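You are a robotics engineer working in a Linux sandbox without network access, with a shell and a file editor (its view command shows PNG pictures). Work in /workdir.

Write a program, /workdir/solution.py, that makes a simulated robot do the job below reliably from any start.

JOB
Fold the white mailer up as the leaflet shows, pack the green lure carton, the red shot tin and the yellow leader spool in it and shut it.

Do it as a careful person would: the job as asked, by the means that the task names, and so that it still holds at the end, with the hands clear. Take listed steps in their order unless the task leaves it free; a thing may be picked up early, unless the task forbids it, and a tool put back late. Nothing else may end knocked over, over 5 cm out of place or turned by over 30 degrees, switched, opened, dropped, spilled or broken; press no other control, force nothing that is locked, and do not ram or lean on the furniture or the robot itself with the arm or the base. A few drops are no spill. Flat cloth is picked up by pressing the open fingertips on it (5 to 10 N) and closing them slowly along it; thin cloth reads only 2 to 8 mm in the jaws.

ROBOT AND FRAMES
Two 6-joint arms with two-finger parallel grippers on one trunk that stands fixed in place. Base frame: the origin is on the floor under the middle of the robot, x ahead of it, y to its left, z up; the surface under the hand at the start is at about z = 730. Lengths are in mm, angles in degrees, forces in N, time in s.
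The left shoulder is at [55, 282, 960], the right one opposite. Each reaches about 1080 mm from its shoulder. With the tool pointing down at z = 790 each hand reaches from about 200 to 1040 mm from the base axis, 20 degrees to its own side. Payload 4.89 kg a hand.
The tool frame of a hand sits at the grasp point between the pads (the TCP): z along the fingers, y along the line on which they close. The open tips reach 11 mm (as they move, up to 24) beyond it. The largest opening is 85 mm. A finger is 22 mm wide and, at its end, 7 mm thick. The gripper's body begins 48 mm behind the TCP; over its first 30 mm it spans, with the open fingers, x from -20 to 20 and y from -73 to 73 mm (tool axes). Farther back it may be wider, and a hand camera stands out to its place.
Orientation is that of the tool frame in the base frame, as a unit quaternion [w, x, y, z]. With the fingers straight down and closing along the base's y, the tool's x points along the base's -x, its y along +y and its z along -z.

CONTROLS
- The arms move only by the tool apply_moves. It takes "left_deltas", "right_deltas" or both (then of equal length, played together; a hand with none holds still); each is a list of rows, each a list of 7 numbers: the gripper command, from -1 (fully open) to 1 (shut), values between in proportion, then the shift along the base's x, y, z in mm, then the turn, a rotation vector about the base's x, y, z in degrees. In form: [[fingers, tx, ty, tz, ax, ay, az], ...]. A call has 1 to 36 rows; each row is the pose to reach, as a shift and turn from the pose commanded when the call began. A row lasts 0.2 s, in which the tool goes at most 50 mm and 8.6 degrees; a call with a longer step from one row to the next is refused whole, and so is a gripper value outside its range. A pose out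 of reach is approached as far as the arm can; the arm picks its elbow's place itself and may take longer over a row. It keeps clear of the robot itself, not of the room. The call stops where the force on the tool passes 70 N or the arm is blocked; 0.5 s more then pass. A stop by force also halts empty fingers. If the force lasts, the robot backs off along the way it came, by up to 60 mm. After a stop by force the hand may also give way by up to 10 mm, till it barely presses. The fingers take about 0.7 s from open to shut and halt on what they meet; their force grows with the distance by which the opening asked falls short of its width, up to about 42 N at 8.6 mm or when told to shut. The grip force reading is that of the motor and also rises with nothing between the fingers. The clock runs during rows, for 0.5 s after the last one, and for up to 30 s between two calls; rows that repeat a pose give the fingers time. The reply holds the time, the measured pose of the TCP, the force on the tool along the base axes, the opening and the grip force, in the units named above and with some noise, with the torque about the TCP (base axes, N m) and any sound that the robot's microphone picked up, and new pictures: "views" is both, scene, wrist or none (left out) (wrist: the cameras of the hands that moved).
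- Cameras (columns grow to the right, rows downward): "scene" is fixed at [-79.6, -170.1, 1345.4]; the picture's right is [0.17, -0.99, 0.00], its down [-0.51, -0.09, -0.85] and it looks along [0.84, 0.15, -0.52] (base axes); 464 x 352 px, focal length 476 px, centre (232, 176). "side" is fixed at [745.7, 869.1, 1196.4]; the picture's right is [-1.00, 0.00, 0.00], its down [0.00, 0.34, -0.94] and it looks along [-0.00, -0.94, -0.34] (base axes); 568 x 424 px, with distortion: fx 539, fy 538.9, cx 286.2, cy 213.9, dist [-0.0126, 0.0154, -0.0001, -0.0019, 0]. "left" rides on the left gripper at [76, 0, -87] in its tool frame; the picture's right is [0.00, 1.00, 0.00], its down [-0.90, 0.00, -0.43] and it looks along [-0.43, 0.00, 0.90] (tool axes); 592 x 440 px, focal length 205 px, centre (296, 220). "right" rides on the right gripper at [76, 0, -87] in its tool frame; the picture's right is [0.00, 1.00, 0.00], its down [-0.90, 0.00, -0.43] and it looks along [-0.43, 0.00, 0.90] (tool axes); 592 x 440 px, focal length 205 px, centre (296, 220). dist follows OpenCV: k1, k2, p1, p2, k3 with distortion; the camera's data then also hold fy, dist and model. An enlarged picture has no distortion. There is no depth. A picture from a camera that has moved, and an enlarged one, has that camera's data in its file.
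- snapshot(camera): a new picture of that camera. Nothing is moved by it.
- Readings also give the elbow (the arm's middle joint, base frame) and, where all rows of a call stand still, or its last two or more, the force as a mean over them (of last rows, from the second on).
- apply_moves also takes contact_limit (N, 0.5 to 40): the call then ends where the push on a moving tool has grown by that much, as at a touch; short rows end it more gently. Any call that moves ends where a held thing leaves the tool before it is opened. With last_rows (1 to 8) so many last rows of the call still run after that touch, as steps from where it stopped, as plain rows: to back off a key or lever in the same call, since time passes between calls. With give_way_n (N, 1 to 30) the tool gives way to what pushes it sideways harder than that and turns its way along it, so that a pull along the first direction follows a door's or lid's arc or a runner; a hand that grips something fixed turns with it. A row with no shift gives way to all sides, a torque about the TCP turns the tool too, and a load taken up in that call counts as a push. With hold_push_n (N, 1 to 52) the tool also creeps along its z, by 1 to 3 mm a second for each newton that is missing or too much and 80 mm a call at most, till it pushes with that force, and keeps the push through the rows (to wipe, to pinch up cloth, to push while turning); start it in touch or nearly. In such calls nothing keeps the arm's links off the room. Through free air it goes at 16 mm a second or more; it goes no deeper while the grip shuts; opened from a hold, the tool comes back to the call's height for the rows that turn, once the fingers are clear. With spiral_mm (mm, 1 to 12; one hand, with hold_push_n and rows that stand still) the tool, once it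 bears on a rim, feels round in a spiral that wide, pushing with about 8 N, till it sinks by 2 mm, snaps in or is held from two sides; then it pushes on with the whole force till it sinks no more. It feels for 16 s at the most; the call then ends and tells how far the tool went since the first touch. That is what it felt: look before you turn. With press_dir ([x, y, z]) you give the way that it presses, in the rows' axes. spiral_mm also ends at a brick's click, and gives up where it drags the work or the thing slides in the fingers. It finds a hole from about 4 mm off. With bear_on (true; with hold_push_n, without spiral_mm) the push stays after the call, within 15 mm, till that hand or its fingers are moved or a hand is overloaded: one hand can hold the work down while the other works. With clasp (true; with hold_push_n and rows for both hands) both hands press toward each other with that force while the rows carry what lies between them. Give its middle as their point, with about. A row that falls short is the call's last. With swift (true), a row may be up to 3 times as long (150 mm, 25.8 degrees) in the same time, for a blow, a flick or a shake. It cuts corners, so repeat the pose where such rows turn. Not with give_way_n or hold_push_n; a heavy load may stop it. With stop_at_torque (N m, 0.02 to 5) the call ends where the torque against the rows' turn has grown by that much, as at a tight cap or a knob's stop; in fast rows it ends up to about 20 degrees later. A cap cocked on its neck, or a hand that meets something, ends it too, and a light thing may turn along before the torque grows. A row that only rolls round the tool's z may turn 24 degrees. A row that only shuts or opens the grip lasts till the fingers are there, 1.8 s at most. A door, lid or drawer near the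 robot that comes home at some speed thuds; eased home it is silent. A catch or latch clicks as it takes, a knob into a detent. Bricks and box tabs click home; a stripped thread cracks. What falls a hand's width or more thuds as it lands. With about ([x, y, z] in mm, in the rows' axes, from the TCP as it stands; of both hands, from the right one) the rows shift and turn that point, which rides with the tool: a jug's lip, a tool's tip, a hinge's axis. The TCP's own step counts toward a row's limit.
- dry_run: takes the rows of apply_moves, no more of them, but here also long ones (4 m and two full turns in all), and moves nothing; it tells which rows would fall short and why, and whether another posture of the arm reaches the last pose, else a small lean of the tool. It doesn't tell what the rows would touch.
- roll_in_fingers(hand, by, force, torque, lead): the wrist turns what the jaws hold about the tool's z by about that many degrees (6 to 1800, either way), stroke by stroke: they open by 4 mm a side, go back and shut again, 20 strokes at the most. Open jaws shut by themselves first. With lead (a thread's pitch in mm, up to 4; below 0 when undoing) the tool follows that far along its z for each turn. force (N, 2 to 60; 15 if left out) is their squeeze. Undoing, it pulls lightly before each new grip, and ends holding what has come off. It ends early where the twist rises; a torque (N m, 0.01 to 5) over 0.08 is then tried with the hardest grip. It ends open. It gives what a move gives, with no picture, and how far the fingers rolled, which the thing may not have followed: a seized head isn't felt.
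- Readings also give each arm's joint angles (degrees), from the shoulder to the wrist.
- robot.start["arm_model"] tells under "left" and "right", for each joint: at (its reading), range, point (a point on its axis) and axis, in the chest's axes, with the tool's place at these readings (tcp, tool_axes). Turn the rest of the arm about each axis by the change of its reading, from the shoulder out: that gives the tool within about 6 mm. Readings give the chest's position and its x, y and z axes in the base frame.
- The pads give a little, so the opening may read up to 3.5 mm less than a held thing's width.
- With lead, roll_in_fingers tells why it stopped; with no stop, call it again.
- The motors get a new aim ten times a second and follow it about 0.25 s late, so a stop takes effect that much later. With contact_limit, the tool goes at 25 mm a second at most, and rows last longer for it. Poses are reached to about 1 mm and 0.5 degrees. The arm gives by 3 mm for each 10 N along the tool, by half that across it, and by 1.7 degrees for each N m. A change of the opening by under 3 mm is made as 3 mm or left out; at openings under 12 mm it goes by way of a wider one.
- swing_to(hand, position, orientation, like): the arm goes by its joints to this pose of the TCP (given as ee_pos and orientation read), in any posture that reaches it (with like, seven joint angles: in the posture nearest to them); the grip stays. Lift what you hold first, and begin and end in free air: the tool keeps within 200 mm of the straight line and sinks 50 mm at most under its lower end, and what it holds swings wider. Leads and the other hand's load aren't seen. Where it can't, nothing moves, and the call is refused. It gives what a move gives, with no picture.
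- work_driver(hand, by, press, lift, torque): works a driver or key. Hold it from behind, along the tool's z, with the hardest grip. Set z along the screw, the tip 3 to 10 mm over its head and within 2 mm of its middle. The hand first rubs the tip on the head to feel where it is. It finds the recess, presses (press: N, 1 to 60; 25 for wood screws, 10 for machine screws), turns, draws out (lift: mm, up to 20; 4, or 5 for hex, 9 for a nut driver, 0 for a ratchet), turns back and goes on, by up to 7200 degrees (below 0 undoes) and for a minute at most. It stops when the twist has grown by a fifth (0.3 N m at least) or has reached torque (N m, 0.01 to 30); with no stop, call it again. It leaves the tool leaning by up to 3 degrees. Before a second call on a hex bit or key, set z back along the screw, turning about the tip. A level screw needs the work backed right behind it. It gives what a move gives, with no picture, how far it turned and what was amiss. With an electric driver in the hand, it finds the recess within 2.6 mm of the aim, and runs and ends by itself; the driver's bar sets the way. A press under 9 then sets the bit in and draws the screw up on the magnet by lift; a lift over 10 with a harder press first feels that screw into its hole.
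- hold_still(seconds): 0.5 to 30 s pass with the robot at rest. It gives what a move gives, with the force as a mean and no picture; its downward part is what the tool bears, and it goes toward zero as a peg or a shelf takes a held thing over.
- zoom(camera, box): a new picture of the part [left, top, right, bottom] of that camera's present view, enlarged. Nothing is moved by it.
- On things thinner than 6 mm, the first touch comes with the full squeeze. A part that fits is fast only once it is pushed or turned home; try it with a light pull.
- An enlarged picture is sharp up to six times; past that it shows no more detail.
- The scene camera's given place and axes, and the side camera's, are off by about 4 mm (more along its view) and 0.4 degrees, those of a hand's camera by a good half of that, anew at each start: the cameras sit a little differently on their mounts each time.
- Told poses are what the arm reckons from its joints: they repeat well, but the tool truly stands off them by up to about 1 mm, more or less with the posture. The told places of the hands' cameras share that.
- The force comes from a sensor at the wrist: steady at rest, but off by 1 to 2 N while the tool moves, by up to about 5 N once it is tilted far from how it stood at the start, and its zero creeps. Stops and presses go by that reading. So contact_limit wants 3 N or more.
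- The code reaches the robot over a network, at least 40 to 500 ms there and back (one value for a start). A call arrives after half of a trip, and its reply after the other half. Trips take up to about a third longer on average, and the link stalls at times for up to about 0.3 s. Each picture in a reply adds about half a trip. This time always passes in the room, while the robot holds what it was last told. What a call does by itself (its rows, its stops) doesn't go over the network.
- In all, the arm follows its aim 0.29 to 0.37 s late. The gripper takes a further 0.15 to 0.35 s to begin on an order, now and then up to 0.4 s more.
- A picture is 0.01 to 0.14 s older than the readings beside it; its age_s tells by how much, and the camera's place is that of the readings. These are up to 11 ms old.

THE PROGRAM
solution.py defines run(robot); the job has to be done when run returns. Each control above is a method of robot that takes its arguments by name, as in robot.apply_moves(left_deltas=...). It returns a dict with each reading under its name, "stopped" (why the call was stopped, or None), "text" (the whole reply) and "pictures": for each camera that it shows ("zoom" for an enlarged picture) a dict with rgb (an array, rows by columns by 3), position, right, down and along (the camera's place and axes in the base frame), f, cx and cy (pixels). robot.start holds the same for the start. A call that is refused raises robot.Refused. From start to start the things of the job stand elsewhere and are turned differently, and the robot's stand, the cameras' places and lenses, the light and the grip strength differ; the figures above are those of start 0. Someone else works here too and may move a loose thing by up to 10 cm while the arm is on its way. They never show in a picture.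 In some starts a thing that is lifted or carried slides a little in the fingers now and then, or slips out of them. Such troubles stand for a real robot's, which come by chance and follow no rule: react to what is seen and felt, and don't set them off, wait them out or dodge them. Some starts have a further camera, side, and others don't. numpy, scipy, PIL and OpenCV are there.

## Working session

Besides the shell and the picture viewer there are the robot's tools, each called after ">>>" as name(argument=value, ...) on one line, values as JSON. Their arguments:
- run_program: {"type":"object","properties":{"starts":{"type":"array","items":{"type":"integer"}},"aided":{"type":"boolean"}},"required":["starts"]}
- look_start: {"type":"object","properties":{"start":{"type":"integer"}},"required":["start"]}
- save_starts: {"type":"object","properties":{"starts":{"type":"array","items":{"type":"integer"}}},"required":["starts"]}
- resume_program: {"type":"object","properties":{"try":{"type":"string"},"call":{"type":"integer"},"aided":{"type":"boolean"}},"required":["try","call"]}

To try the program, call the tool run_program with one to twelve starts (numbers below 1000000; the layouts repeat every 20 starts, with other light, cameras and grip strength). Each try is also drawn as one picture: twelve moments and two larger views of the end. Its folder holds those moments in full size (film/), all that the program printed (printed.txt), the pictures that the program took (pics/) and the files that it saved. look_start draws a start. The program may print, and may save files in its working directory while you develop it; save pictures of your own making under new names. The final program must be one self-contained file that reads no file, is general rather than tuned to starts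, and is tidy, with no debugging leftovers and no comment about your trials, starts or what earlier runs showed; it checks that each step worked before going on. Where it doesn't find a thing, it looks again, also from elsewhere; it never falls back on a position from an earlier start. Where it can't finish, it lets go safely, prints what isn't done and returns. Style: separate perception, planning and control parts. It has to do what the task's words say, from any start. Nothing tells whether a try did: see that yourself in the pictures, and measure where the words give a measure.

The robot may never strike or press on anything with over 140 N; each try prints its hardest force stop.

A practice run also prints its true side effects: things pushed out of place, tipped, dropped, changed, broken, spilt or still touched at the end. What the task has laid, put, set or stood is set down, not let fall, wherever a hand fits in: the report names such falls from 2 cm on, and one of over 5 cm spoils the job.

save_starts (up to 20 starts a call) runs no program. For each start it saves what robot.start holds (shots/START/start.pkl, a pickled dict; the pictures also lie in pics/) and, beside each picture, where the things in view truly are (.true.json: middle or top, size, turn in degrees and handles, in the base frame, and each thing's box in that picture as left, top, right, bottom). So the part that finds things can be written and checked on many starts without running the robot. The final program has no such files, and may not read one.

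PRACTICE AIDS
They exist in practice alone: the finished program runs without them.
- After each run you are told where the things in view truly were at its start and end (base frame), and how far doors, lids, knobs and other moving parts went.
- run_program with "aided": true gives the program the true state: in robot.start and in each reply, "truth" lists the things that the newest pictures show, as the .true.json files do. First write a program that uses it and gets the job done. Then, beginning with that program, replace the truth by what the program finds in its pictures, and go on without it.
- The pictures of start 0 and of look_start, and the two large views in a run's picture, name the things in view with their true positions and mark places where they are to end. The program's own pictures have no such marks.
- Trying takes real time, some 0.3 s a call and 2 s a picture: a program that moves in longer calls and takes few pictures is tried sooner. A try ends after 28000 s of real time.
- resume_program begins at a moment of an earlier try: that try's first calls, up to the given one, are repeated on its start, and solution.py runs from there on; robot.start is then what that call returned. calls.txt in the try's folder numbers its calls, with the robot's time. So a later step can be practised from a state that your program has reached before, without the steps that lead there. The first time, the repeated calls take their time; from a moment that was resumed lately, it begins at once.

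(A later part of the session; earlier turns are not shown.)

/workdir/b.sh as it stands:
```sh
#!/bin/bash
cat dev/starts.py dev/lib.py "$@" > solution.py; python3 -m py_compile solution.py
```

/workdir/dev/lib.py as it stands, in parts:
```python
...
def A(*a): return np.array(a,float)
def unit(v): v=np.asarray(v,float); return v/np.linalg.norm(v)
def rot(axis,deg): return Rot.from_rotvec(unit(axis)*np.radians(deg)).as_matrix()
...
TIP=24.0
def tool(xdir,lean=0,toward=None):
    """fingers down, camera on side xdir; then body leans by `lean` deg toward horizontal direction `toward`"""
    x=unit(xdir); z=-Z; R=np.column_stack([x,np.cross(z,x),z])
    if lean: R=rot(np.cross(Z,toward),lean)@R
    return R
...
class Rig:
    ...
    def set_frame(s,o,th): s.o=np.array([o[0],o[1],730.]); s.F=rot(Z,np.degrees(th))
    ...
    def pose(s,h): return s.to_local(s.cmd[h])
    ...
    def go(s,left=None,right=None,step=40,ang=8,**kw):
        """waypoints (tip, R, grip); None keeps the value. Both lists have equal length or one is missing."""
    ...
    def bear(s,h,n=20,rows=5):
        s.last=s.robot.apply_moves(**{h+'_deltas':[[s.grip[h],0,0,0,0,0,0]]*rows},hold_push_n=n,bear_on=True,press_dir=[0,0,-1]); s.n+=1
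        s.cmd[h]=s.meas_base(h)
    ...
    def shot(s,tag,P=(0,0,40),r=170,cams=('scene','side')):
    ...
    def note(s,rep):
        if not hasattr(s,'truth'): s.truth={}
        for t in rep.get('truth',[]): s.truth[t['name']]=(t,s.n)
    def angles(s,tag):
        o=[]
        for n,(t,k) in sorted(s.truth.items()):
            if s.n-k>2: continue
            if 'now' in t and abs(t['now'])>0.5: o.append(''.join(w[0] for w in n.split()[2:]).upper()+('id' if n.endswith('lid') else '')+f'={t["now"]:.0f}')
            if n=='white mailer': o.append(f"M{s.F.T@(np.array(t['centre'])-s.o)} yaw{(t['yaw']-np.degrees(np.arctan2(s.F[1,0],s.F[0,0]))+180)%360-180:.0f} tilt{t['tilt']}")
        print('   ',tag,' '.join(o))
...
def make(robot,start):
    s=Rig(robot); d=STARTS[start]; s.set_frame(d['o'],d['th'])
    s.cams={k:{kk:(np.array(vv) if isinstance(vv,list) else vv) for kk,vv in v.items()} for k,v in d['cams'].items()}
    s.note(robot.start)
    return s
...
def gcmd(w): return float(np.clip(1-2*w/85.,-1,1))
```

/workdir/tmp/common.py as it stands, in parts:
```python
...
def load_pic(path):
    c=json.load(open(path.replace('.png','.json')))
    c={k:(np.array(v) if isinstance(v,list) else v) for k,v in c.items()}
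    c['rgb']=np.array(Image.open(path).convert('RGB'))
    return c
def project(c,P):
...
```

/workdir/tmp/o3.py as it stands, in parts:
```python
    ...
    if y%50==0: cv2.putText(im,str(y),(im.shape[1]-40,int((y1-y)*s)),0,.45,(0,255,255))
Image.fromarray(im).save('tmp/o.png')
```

View /workdir/tmp/scenes.png

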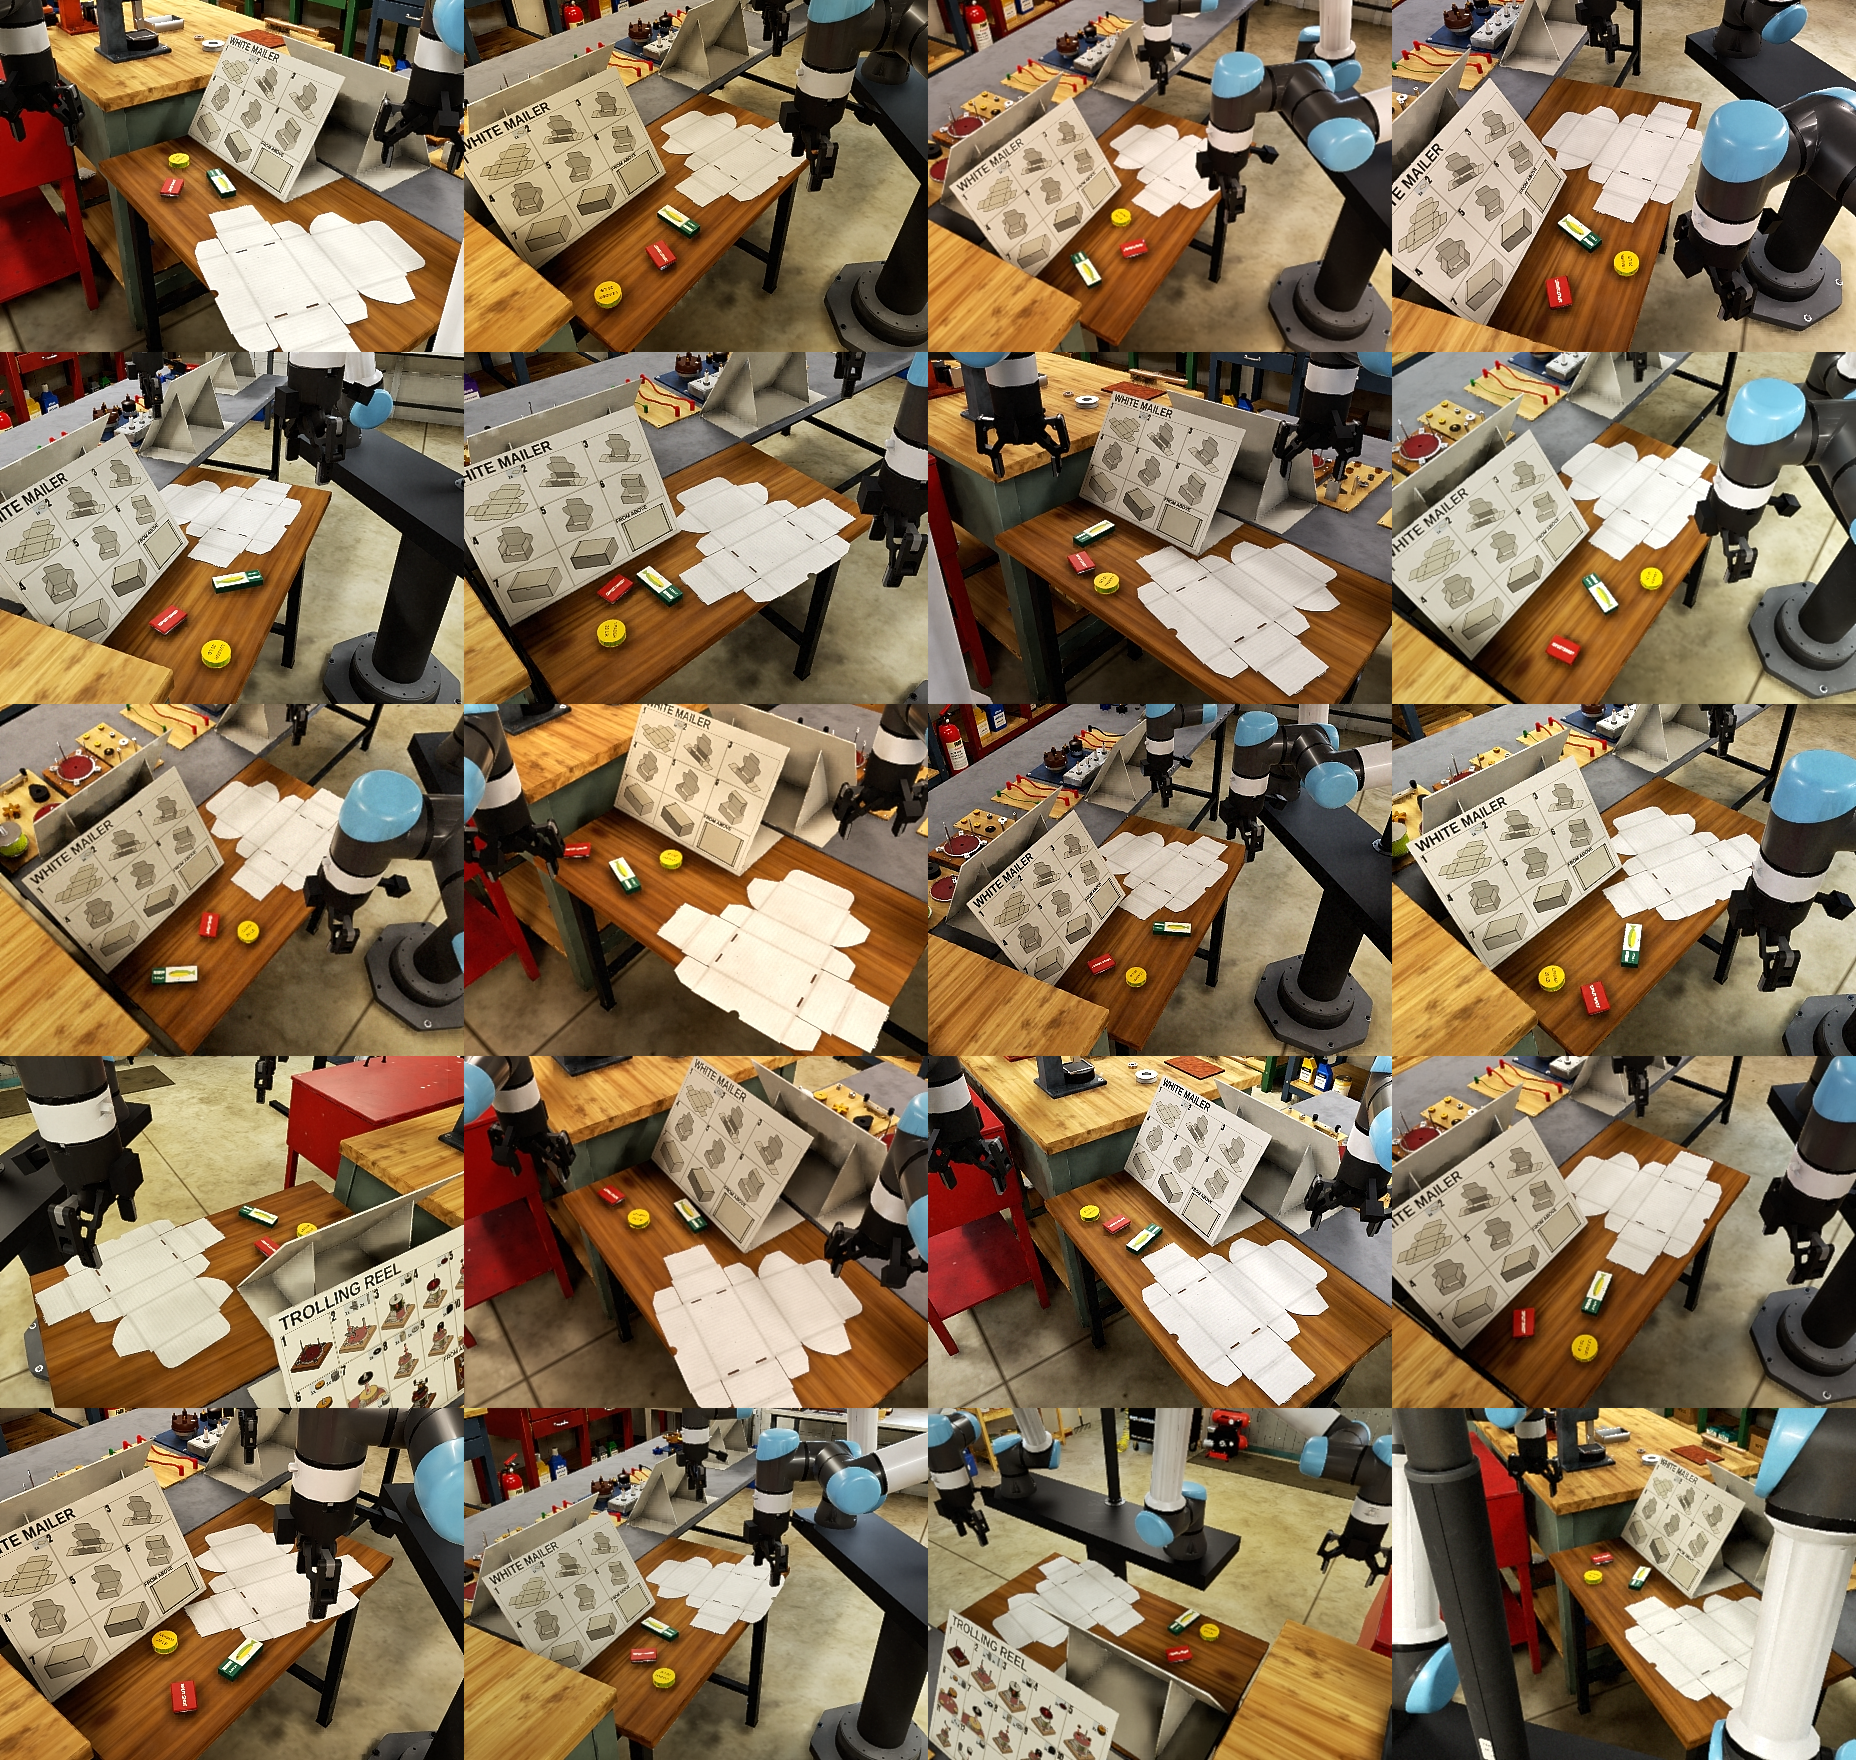

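```bash
cd /workdir && ls pics runs/002_start5/pics runs/003_start6/pics runs/012_start6 && cat runs/012_start6/printed.txt | cut -c1-400 | head -60; python3 -c "
import json
d=json.load(open('shots/6/pics/000_scene.true.json'))
for t in d['things']: print(json.dumps(t)[:420])
"
```

```text
pics:

runs/002_start5/pics:
000_left.json
000_left.png
000_right.json
000_right.png
000_scene.json
000_scene.png
000_side.json
000_side.png
001_zoom.json
001_zoom.png
002_zoom.json
002_zoom.png
003_zoom.json
003_zoom.png
004_zoom.json
004_zoom.png
005_zoom.json
005_zoom.png
006_zoom.json
006_zoom.png
007_zoom.json
007_zoom.png
008_zoom.json
008_zoom.png

runs/003_start6/pics:
000_left.json
000_left.png
000_right.json
000_right.png
000_scene.json
000_scene.png
000_side.json
000_side.png
001_zoom.json
001_zoom.png
002_zoom.json
002_zoom.png
003_zoom.json
003_zoom.png
004_zoom.json
004_zoom.png
005_zoom.json
005_zoom.png
006_zoom.json
006_zoom.png
007_zoom.json
007_zoom.png
008_zoom.json
008_zoom.png
010_zoom.json
010_zoom.png
011_left.json
011_left.png
011_right.json
011_right.png
011_scene.json
011_scene.png
012_zoom.json
012_zoom.png
013_zoom.json
013_zoom.png
014_zoom.json
014_zoom.png
015_zoom.json
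015_zoom.png
016_zoom.json
016_zoom.png
017_zoom.json
017_zoom.png

runs/012_start6:
calls.txt
film
film.png
pics
printed.txt
sheet.jpg
solution.py
50 t=20.1 | l tip[-31.5 -52.6  35.9] err[-1.5 -3.1  2.4] F[ -5.2 -10.9   6.2] w85.5
    50 M[-0.9  1.9  1. ] yaw-1 tilt0 FW=47
    rel M[-0.9  1.9  1. ] yaw-1 tilt0 FW=20
90 t=34.3 | l tip[-29.1 -69.2  34.9] err[ 0.9 -0.8 -0.1] F[ 0.9 -3.2 -0.7] w0.0
    90 M[-2.1  7.4  1. ] yaw-3 tilt0 FW=82
    rel M[-2.1  7.4  1. ] yaw-3 tilt0 FW=42
    rel10 M[-2.7  6.6  1. ] yaw-3 tilt0 FW=42
110 t=54.4 | l tip[-29.2 -55.4  45.3] err[ 0.8 -1.5  0.3] F[ 0.8 -5.3  0.4] w0.0
    110 M[-2.7  6.6  1. ] yaw-3 tilt0 FW=97
    rel M[-2.7  6.6  1. ] yaw-3 tilt0 FW=51
130 t=64.0 | l tip[-29.6 -40.7  38.3] err[ 0.4 -0.7  0.5] F[ 1.4 -5.5  1.4] w0.0
    130 M[-2.7  6.6  1. ] yaw-3 tilt0 FW=118
    rel M[-2.7  6.6  1. ] yaw-3 tilt0 FW=63
150 t=74.3 | l tip[-29.3 -31.9  27.4] err[ 0.7 -2.4  1.2] F[  1.  -10.9   3.6] w0.0
    150 M[-3.5  7.1  1. ] yaw-4 tilt0 FW=138 LFE=-6 RFE=-6
    rel M[-3.5  7.1  1. ] yaw-4 tilt0 FW=74 LFE=-1 RFE=-1
  SHORT left 9.1 []
170 t=85.1 | l tip[-30.1 -28.2  19.7] err[-0.1 -4.7  7.9] F[  0.3 -20.   20.4] w0.0
    170 M[-4.1  9.9  1. ] yaw-5 tilt0 FW=150 LFE=-38 RFE=-38
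    rel M[-4.1  9.9  1. ] yaw-5 tilt0 FW=84 LFE=-25 RFE=-25
    rel20 M[-4.6  9.1  1. ] yaw-5 tilt0 FW=84 LFE=-25 RFE=-25
{"name": "white mailer", "centre": [536.0, -49.0, 731.0], "size": [186.0, 113.0, 3.0], "yaw": -147.0, "tilt": 0, "foot_top_z": [730.0, 733.0], "box": [240, 221, 346, 297]}
{"name": "green lure carton", "centre": [803.0, 215.0, 738.0], "size": [105.0, 36.0, 17.0], "yaw": -46.0, "tilt": 0, "foot_top_z": [730.0, 747.0], "box": [145, 168, 187, 196]}
{"name": "white mailer inside", "top": [538.0, -52.0, 733.0], "size": [142.0, 86.0], "yaw": -147.0}
{"name": "red shot tin", "centre": [685.0, 237.0, 738.0], "size": [64.0, 44.0, 16.0], "yaw": -153.0, "tilt": 0, "foot_top_z": [730.0, 746.0], "box": [139, 199, 168, 224]}
{"name": "yellow leader spool", "centre": [613.0, 178.0, 738.0], "size": [52.0, 52.0, 16.0], "yaw": 153.0, "tilt": 0, "foot_top_z": [730.0, 746.0], "box": [166, 221, 191, 242]}
{"name": "white mailer lid", "centre": [631.0, -195.0, 731.0], "moves": "turns", "axis": [-0.84, -0.55, 0.0], "pivot": [601.0, -149.0, 731.0], "now": -0.0, "shut_open": [90.0, 0.0], "box": [307, 196, 399, 254]}
{"name": "white mailer right lid wing", "centre": [543.0, -253.0, 731.0], "handles": [[531.0, -275.0, 731.0]], "moves": "turns", "axis": [-0.55, 0.84, 0.0], "pivot": [562.0, -239.0, 731.0], "now": 0.0, "shut_open": [90.0, 0.0], "box": [365, 234, 412, 260]}
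{"name": "white mailer back wall", "centre": [584.0, -123.0, 731.0], "moves": "turns", "axis": [-0.84, -0.55, 0.0], "pivot": [567.0, -96.0, 731.0], "now": -0.0, "shut_open": [90.0, 0.0], "box": [283, 211, 367, 269]}
{"name": "white mailer right back ear", "centre": [487.0, -184.0, 731.0], "handles": [[469.0, -192.0, 731.0]], "moves": "turns", "axis": [-0.55, 0.84, 0.0], "pivot": [509.0, -172.0, 731.0], "now": 0.0, "shut_open": [90.0, 0.0], "box": [346, 257, 382, 285]}
{"name": "white mailer tuck flap", "centre": [677.0, -265.0, 731.0], "handles": [[687.0, -281.0, 731.0]], "moves": "turns", "axis": [-0.84, -0.55, 0.0], "pivot": [661.0, -241.0, 731.0], "now": -0.0, "shut_open": [90.0, 0.0], "box": [342, 191, 409, 232]}
{"name": "white mailer left lid wing", "centre": [720.0, -138.0, 731.0], "handles": [[745.0, -135.0, 731.0]], "moves": "turns", "axis": [0.55, -0.84, 0.0], "pivot": [699.0, -149.0, 731.0], "now": 0.0, "shut_open": [90.0, 0.0], "box": [303, 189, 338, 213]}
{"name": "white mailer right outer wall", "centre": [431.0, -117.0, 731.0], "moves": "turns", "axis": [-0.55, 0.84, 0.0], "pivot": [458.0, -100.0, 731.0], "now": -0.0, "shut_open": [90.0, 0.0], "box": [303, 270, 373, 320]}
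{"name": "white mailer left back ear", "centre": [680.0, -59.0, 731.0], "handles": [[694.0, -45.0, 731.0]], "moves": "turns", "axis": [0.55, -0.84, 0.0], "pivot": [660.0, -74.0, 731.0], "now": 0.0, "shut_open": [90.0, 0.0], "box": [270, 203, 303, 221]}
{"name": "white mailer right wall top", "centre": [402.0, -136.0, 731.0], "moves": "turns", "axis": [-0.55, 0.84, 0.0], "pivot": [405.0, -134.0, 731.0], "now": 0.0, "shut_open": [90.0, 0.0], "box": [330, 291, 374, 321]}
{"name": "white mailer right inner wall", "centre": [374.0, -155.0, 731.0], "handles": [[354.0, -168.0, 731.0]], "moves": "turns", "axis": [-0.55, 0.84, 0.0], "pivot": [400.0, -138.0, 731.0], "now": 0.0, "shut_open": [90.0, 0.0], "box": [332, 293, 401, 345]}
{"name": "white mailer left outer wall", "centre": [641.0, 19.0, 731.0], "moves": "turns", "axis": [0.55, -0.84, 0.0], "pivot": [614.0, 2.0, 731.0], "now": -0.0, "shut_open": [90.0, 0.0], "box": [222, 207, 282, 241]}
```

View /workdir/tmp/orthos.png

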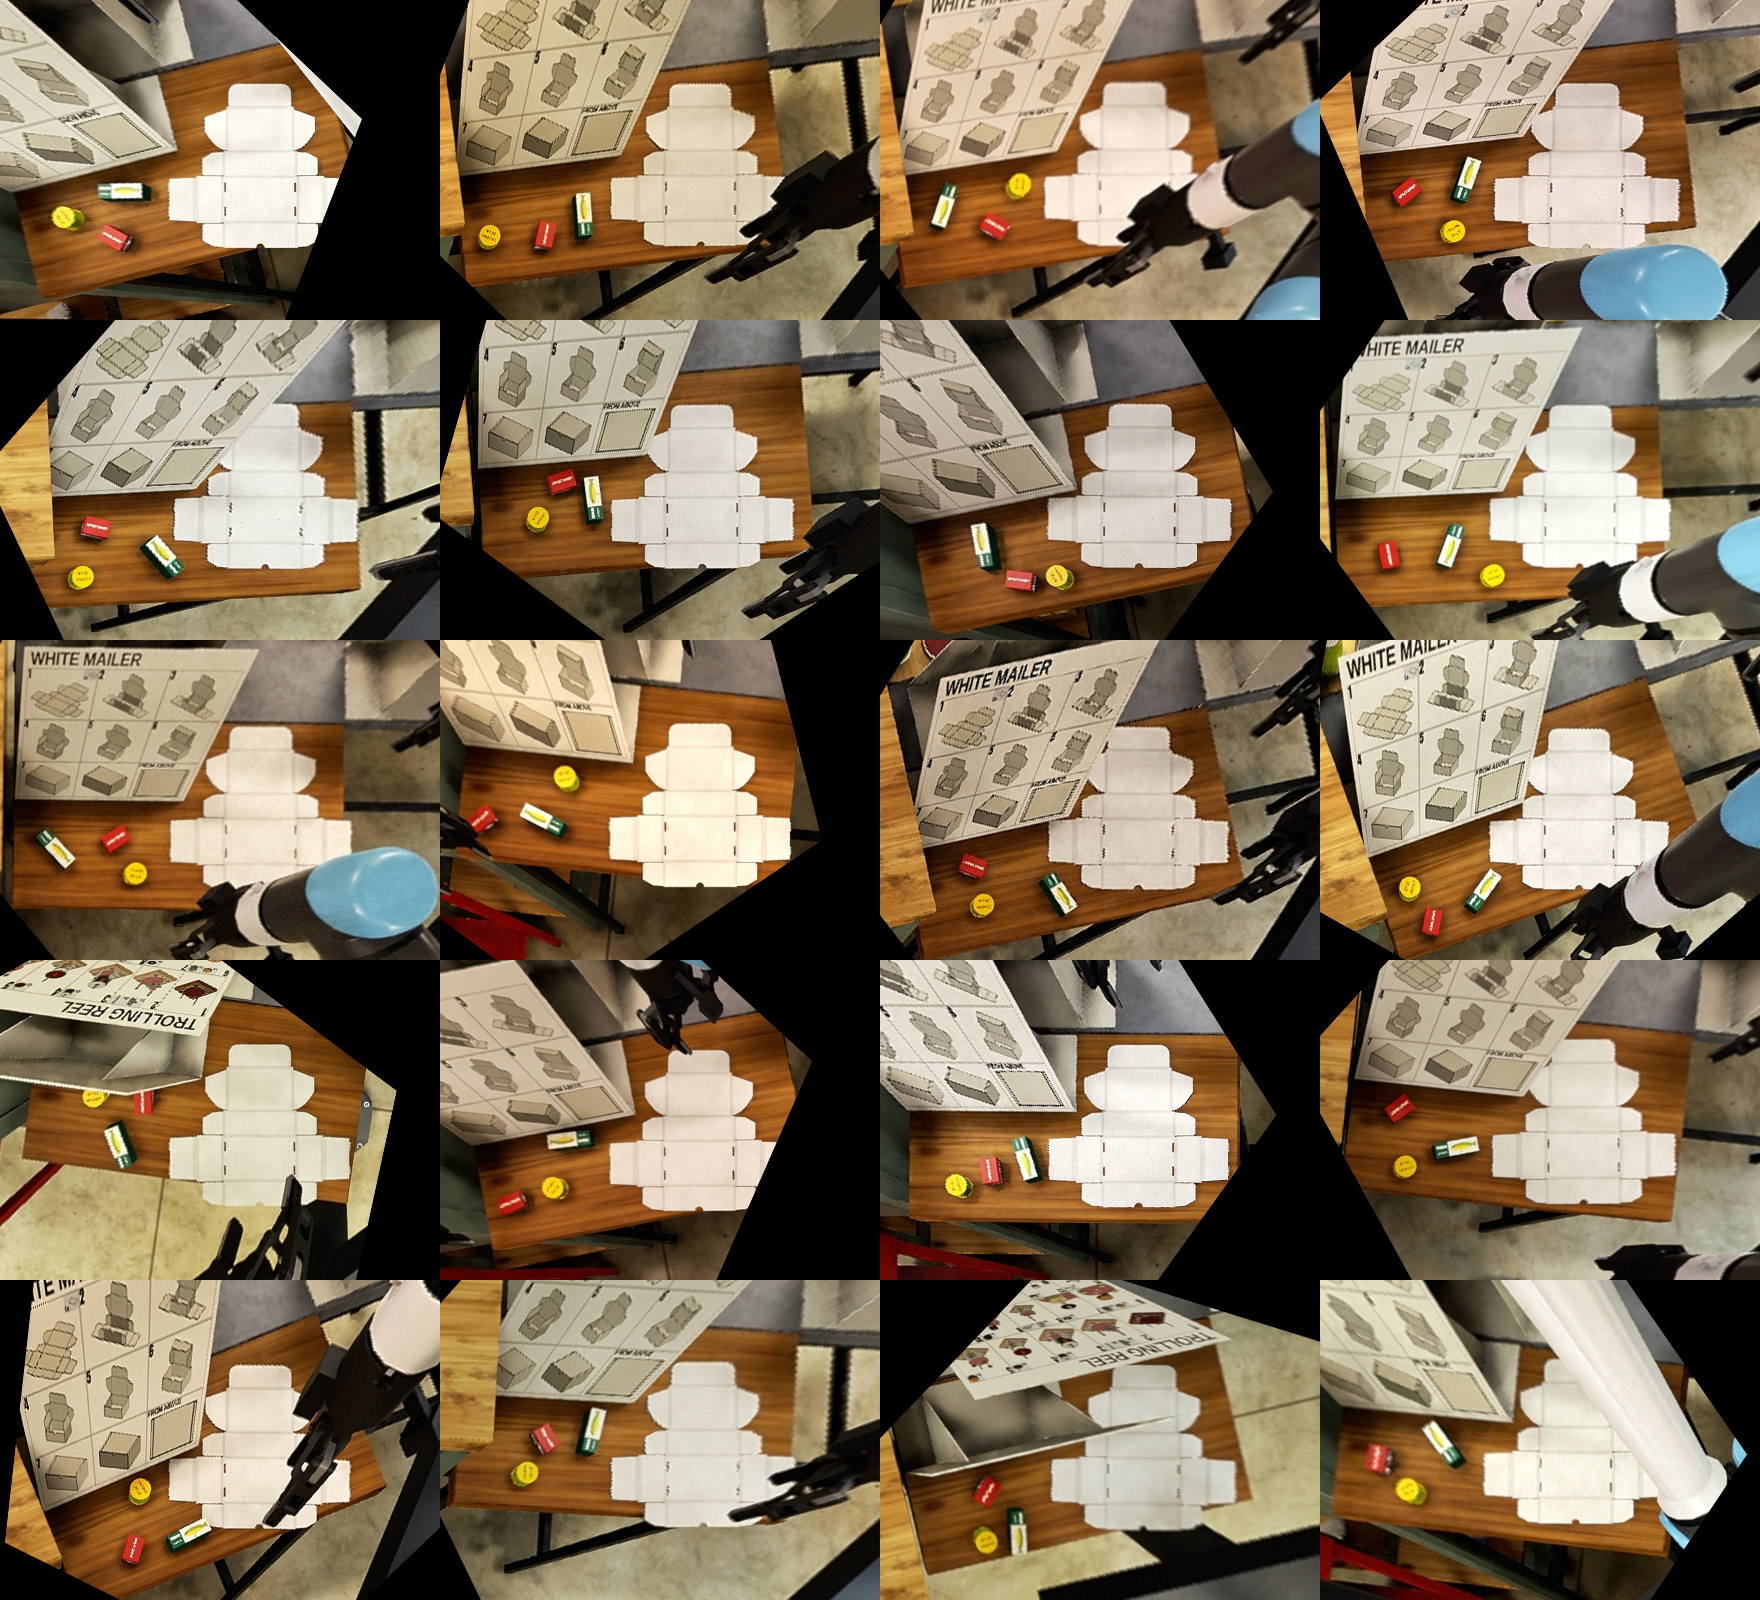

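```bash
cd /workdir && python3 -c "
from PIL import Image
import glob
fs=sorted(glob.glob('runs/002_start5/pics/*zoom.png'))
ims=[Image.open(f).convert('RGB') for f in fs]
print([i.size for i in ims])
W=464;H=352
s=Image.new('RGB',(W*4,H*2))
for k,i in enumerate(ims): s.paste(i.resize((W,H)),((k%4)*W,(k//4)*H))
s.save('tmp/leaf.jpg',quality=90)
fs=sorted(glob.glob('runs/013_start6/pics/*zoom.png'))
ims=[Image.open(f).convert('RGB') for f in fs]
print([i.size for i in ims])
"
```

```text
[(464, 352), (464, 352), (464, 352), (464, 352), (464, 352), (464, 352), (464, 352), (568, 421)]
[(568, 421), (568, 421), (568, 421), (568, 421)]
```

View /workdir/tmp/leaf.jpg

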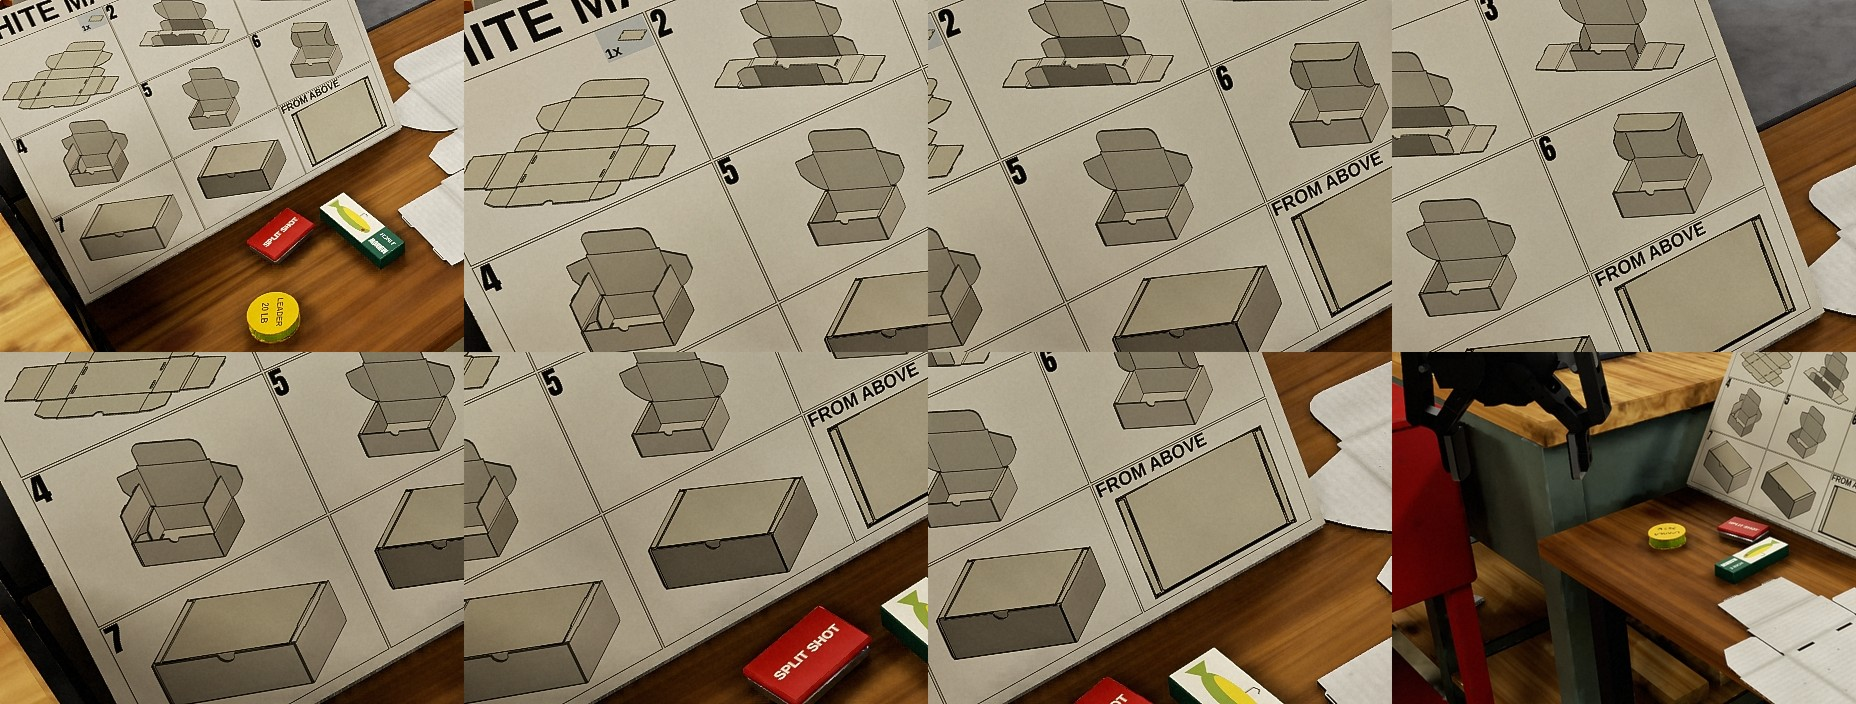

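```bash
cd /workdir && cat > tmp/grip.py <<'E'
import sys; sys.path.insert(0,'tmp')
from common import *
from scipy.spatial.transform import Rotation as Rot
out=[]
for f,g,ax in (('003','g0',1),('007','g42',1),('011','g85',1),('014','gs',0)):
    c=load_pic(f'runs/013_start6/pics/{f}_zoom.png'); d=json.load(open(f'runs/013_start6/{g}.json'))
    q=d['q']; R=Rot.from_quat([q[1],q[2],q[3],q[0]]).as_matrix(); p=np.array(d['tip'])
    s=2.4
    a=(np.arange(int(190*s))+.5)/s-95; b=(np.arange(int(190*s))+.5)/s-150
    Aa,Bb=np.meshgrid(a,b)
    P=p+Aa[...,None]*R[:,ax]+Bb[...,None]*R[:,2]
    u,v=project(c,P)
    im=cv2.remap(c['rgb'],(u-.5).astype(np.float32),(v-.5).astype(np.float32),cv2.INTER_CUBIC)
    im=(255*(im/255.)**0.5).astype(np.uint8)
    for k in range(-80,81,20):
        cv2.line(im,(int((k+95)*s),0),(int((k+95)*s),999),(0,255,255) if k else (255,0,0),1)
    for k in range(24,-150,-20):
        cv2.line(im,(0,int((k+150)*s)),(999,int((k+150)*s)),(0,255,255),1); cv2.putText(im,str(24-k),(0,int((k+150)*s)),0,.4,(255,0,0),1)
    out.append(im)
Image.fromarray(np.hstack(out)).save('tmp/o.png')
E
python3 tmp/grip.py; pip list 2>/dev/null | head -40; which gcc g++ cc clang
```

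```text
which: no gcc in (/usr/local/sbin:/usr/local/bin:/usr/sbin:/usr/bin:/sbin:/bin)
which: no g++ in (/usr/local/sbin:/usr/local/bin:/usr/sbin:/usr/bin:/sbin:/bin)
which: no cc in (/usr/local/sbin:/usr/local/bin:/usr/sbin:/usr/bin:/sbin:/bin)
which: no clang in (/usr/local/sbin:/usr/local/bin:/usr/sbin:/usr/bin:/sbin:/bin)
```

View /workdir/tmp/o.png

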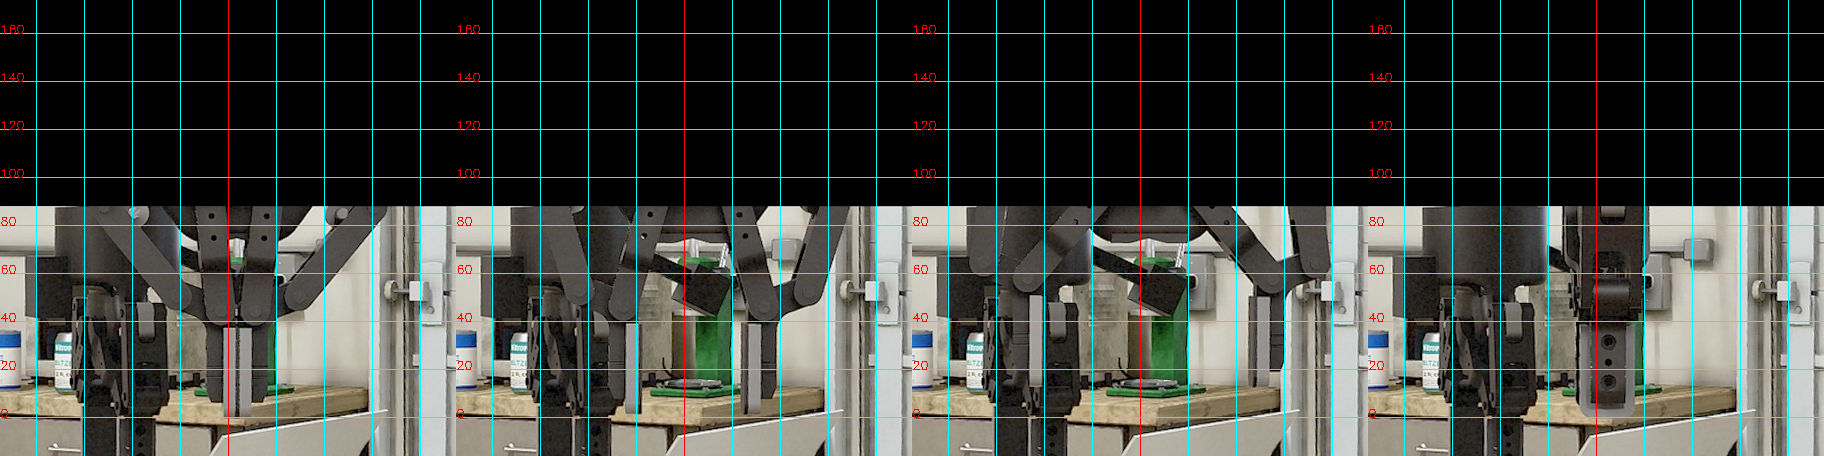

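```bash
cd /workdir && sed -n '/^def gcmd/,$p' runs/012_start6/solution.py; python3 -c "
import pickle
d=pickle.load(open('shots/6/start.pkl','rb'))
print(d.keys())
import json
print(json.dumps(d['arm_model'],default=lambda x:x.tolist()))
"; cat runs/012_start6/calls.txt | head -8 | cut -c1-200
```

```text
def gcmd(w): return float(np.clip(1-2*w/85.,-1,1))
def run(robot):
    s=make(robot,6)
    RH=tool(hd(0),35,hd(50))
    s.go(left=((0,-135,120),tool(hd(-90)),1),right=((55,40,120),RH,1))
    s.go(right=((55,40,12),))
    s.bear('right',40,8)
    E=-119.4; H=-56.4
    def fw(): return s.truth['white mailer front wall'][0]['now']
    R=tool(hd(180),5,-Y); d=R@(A(0,0,-13)+42.5*tool(hd(180)).T@-Y); z0=-1; pre=6
    s.go(left=(A(-30,E-8,30)-d,R,-1))
    s.go(left=[(A(-30,E-8,8)-d,)])
    s.go(left=(A(-30,E-4,z0)-d,),step=2)
    s.go(left=[(A(-30,H-(63-pre)*np.cos(np.radians(a)),z0+(63-pre)*np.sin(np.radians(a)))-d,) for a in (0,0,3,6,10,15,20,30,40,50)],step=3)
    V=dict(P=(-10,-70,30),r=90,cams=('side',))
    s.rep('50','left'); s.shot('50',**V)
    s.go(left=(s.pose('left')[0]-Y*25,),step=8); s.shot('rel',**V)
    if fw()<15: return
    d=11*Y
    s.go(left=[(s.pose('left')[0]+Z*60,),(A(-30,E-15,80)-d,tool(hd(-90)),1)]); s.go(left=(A(-30,E-15,10)-d,))
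    s.go(left=[(A(-30,H-25,25)-d,),(A(-30,H-1,35)-d,)],step=4); s.rep('90','left'); s.shot('90',**V)
    s.go(left=(A(-30,E,35)-d,),step=8); s.shot('rel',**V)
    robot.hold_still(seconds=10); s.shot('rel10',**V)
    for a in (110,130,150,170):
        q=A(-30,H-45*np.cos(np.radians(a))-2*np.sin(np.radians(a)),2+45*np.sin(np.radians(a))-2*np.cos(np.radians(a)))
        s.go(left=[(A(-30,E,25)-d,),(A(-30,H-25,35)-d,),(A(-30,H,45)-d,),(q-d,),(q-d,)],step=8); s.rep(str(a),'left'); s.shot(str(a),**V)
        s.go(left=[(A(-30,H,50)-d,),(A(-30,E,50)-d,)],step=8); s.shot('rel',**V)
    robot.hold_still(seconds=20); s.shot('rel20',**V)
dict_keys(['stopped', 'text', 'time_s', 'left_ee_pos', 'left_orientation', 'left_wrist_force', 'left_ft_torque', 'left_grip_width', 'left_gripper_force', 'left_joint angles', 'left_elbow', 'right_ee_pos', 'right_orientation', 'right_wrist_force', 'right_ft_torque', 'right_grip_width', 'right_gripper_force', 'right_joint angles', 'right_elbow', 'chest position', 'chest axes', 'pictures', 'arm_model'])
{"left": {"at": [-0.82, 5.73, 0.0, 101.94, 107.69, 89.99, -0.83], "range": [[-170.0, 170.0], [-95.0, 112.0], [0.0, 0.0], [2.0, 164.0], [-66.0, 273.0], [-170.0, 170.0], [-175.0, 175.0]], "point": [[60.0, 420.0, 0.0], [62.0, 282.0, 0.0], [62.0, 282.0, 0.0], [102.6, 413.6, 422.9], [476.0, 418.9, 303.8], [477.8, 291.9, 303.8], [577.8, 293.3, 203.9]], "axis": [[0.0, 0.0, -1.0], [-0.0142, 0.9999, 0.0], [0.0, 0.0, 0.0], [-0.0142, 0.9999, 0.0], [0.0142, -0.9999, 0.0], [0.9999, 0.0142, 0.0002], [-0.0002, 0.0001, 1.0]], "slides": [false, false, false, false, false, false, false], "tcp": [577.9, 293.3, 61.8], "tool_axes": [[-1.0, 0.0002, -0.0002], [0.0002, 1.0, -0.0001], [0.0002, -0.0001, -1.0]]}, "right": {"at": [9.05, 10.78, 0.0, 98.92, 109.62, 90.0, 9.12], "range":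 [[-170.0, 170.0], [-95.0, 112.0], [0.0, 0.0], [2.0, 164.0], [-66.0, 273.0], [-170.0, 170.0], [-175.0, 175.0]], "point": [[60.0, -420.0, 0.0], [38.3, -283.7, 0.0], [38.3, -283.7, 0.0], [137.4, -400.6, 417.5], [501.9, -342.5, 285.3], [481.9, -217.1, 285.3], [580.5, -201.4, 185.2]], "axis": [[0.0, 0.0, 1.0], [-0.1573, 0.9875, 0.0], [0.0, 0.0, 0.0], [-0.1573, 0.9875, 0.0], [0.1573, -0.9875, 0.0], [-0.9875, -0.1573, 0.0014], [-0.0014, -0.0002, -1.0]], "slides": [false, false, false, false, false, false, false], "tcp": [580.3, -201.4, 43.1], "tool_axes": [[-1.0, 0.0012, 0.0014], [0.0012, 1.0, -0.0002], [-0.0014, -0.0002, -1.0]]}}
1 2.6 s apply_moves
2 4.3 s apply_moves
3 7.2 s apply_moves
4 10.7 s apply_moves
5 12.0 s apply_moves
6 14.1 s apply_moves
7 20.1 s apply_moves
8 20.6 s zoom
```

```bash
cd /workdir
cat > dev/s1.py <<'E'
def reach(w): return 24.4-57.15*(1-np.sqrt(1-((w/2-5.6)/57.15)**2))
def pad_edge(R,w,toward):
    "offset from the closed-tip point to the inner edge of the fingertip on side `toward`"
    return R[:,2]*(reach(w)-TIP)+R[:,1]*np.sign(R[:,1]@toward)*w/2
def lean(xdir,lx=0,ly=0):
    a=np.hypot(lx,ly); return tool(xdir,a,A(lx,ly,0)) if a else tool(xdir)
def cs(a): return np.cos(np.radians(a)),np.sin(np.radians(a))
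HY=56.4; HX=93.2; MID=1.5
def swing(P,H,u,a): return H+rot(np.cross(u,Z),a)@(P-H)
def on_face(H,u,r,a,off=1.5):
    c,s_=cs(a); return H+r*(u*c+Z*s_)+off*(u*s_-Z*c)
def relocate(s,cam='side',show=True):
    rep=s.robot.snapshot(camera=cam); s.n+=1; s.note(rep); s.last=rep if 'left_ee_pos' in rep else s.last
    truth_frame(s)
    if show: s.angles('loc')
def truth_frame(s):
    T={n:t for n,(t,k) in s.truth.items() if s.n-k<=2}
    loc={'white mailer back wall':(0,HY),'white mailer front wall':(0,-HY),'white mailer right outer wall':(HX,0),'white mailer left outer wall':(-HX,0)}
    P=[(0,0)];B=[T['white mailer']['centre'][:2]]
    for n,p in loc.items():
        if n in T: P.append(p); B.append(T[n]['pivot'][:2])
    for side,sg in (('right',1),('left',-1)):
        o=T.get(f'white mailer {side} outer wall')
        if o and abs(o['now'])<3:
            for n,x in (('inner wall',194.2),('wall top',159.7)):
                t=T.get(f'white mailer {side} {n}')
                if t: P.append((sg*x,0)); B.append(t['centre'][:2])
    P=np.array(P,float);B=np.array(B,float);a=P-P.mean(0);b=B-B.mean(0)
    th=np.arctan2((a[:,0]*b[:,1]-a[:,1]*b[:,0]).sum(),(a*b).sum())
    if len(P)<3: th=np.radians(T['white mailer']['yaw'])
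    R=np.array([[np.cos(th),-np.sin(th)],[np.sin(th),np.cos(th)]]); o=B.mean(0)-R@P.mean(0)
    print('   frame moved',s.F.T@(np.r_[o,730]-s.o),round(float((np.degrees(th-np.arctan2(s.F[1,0],s.F[0,0]))+180)%360-180),1))
    s.set_frame(o,th)
def ang(s,n): return s.truth['white mailer '+n][0]['now']
def press(s,h,p,R,z=90,n=30):
    s.go(**{h:[(A(p[0],p[1],z),R,1),(A(p[0],p[1],9),)]},step=45); s.bear(h,n,5)
def peel_path(H,u,edge,nrm,pre,angles):
    "fingertip edge points"
    return [swing(edge-nrm*d+Z*MID,H,u,a)-Z*(MID+1) for a,d in zip(angles,pre)]
def front_wall(s):
    w=60; H=A(-30,-HY,MID); u=-Y; E=A(-30,-119.4,0)
    R=tool(-X,5,u); d=pad_edge(R,w,u)
    s.go(left=(E+u*6+Z*90-d,R,gcmd(w)),right=(A(50,30,90),lean(X,25,15),1),step=45)
    s.go(left=(E+u*6+Z*6-d,),right=(A(50,30,9),),step=30); s.bear('right',35,5)
    s.go(left=[(E+u*5-Z-d,),(E+u*2-Z-d,)],step=4)
    s.go(left=[(p-d,) for p in peel_path(H,u,E,u,[6]*6,[0,0,3,6,10,15])],step=4)
    s.rep('15','left')
    path=peel_path(H,u,E,u,[6,6,7],[22,30,40])+[on_face(H,u,r,a) for r,a in ((54,55),(53,70),(53,85),(53,100),(54,115),(55,130),(56,142),(56,152),(56,160),(56,166),(56,166))]
    s.go(left=[(p-d,) for p in path],step=9)
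    s.rep('end','left'); s.shot('fw',(0,-20,30),130,('side',))
    s.go(left=[(on_face(H,u,55,a)-d,) for a in (150,130,110,90,70)]+[(on_face(H,u,55,70)-d+Z*60,)],step=25)
def back_wall(s):
    w=60; H=A(108,HY,MID); u=Y; E=A(108,213,0); nrm=unit(A(18,53,0))
    R=tool(np.cross(nrm,Z),5,nrm); d=pad_edge(R,w,nrm)
    s.go(right=(s.pose('right')[0]+Z*80,),step=45)
    s.go(left=(A(10,-10,110),lean(-X,-15,-12),1),right=(E+nrm*6+Z*90-d,R,gcmd(w)),step=45)
    s.go(left=(A(10,-10,9),),right=(E+nrm*6+Z*6-d,),step=30); s.bear('left',35,5)
    s.go(right=[(E+nrm*5-Z-d,),(E+nrm*2-Z-d,)],step=4)
    s.go(right=[(p-d,) for p in peel_path(H,u,E,nrm,[6]*6,[0,0,1,2.5,5,8])],step=5)
    s.rep('8','right'); s.shot('8',(60,150,30),130,('side',))
    s.go(right=[(p-d,) for p in peel_path(H,u,E,nrm,[6,7,7,8,10,13,16,18,18],[14,22,30,40,50,62,75,90,105])],step=12)
    s.rep('105','right'); s.shot('105',(30,50,100),200,('side',))
    s.go(right=[(p-d,) for p in peel_path(H,u,E,nrm,[18]*4,[90,75,60,42])]+[(swing(E,H,u,42)-d+Z*70,)],step=30)
def run(robot):
    s=make(robot,6)
    front_wall(s); relocate(s)
    back_wall(s); relocate(s); s.shot('rel',(30,50,100),200)
E
./b.sh dev/s1.py
```

```text
(no output)
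```

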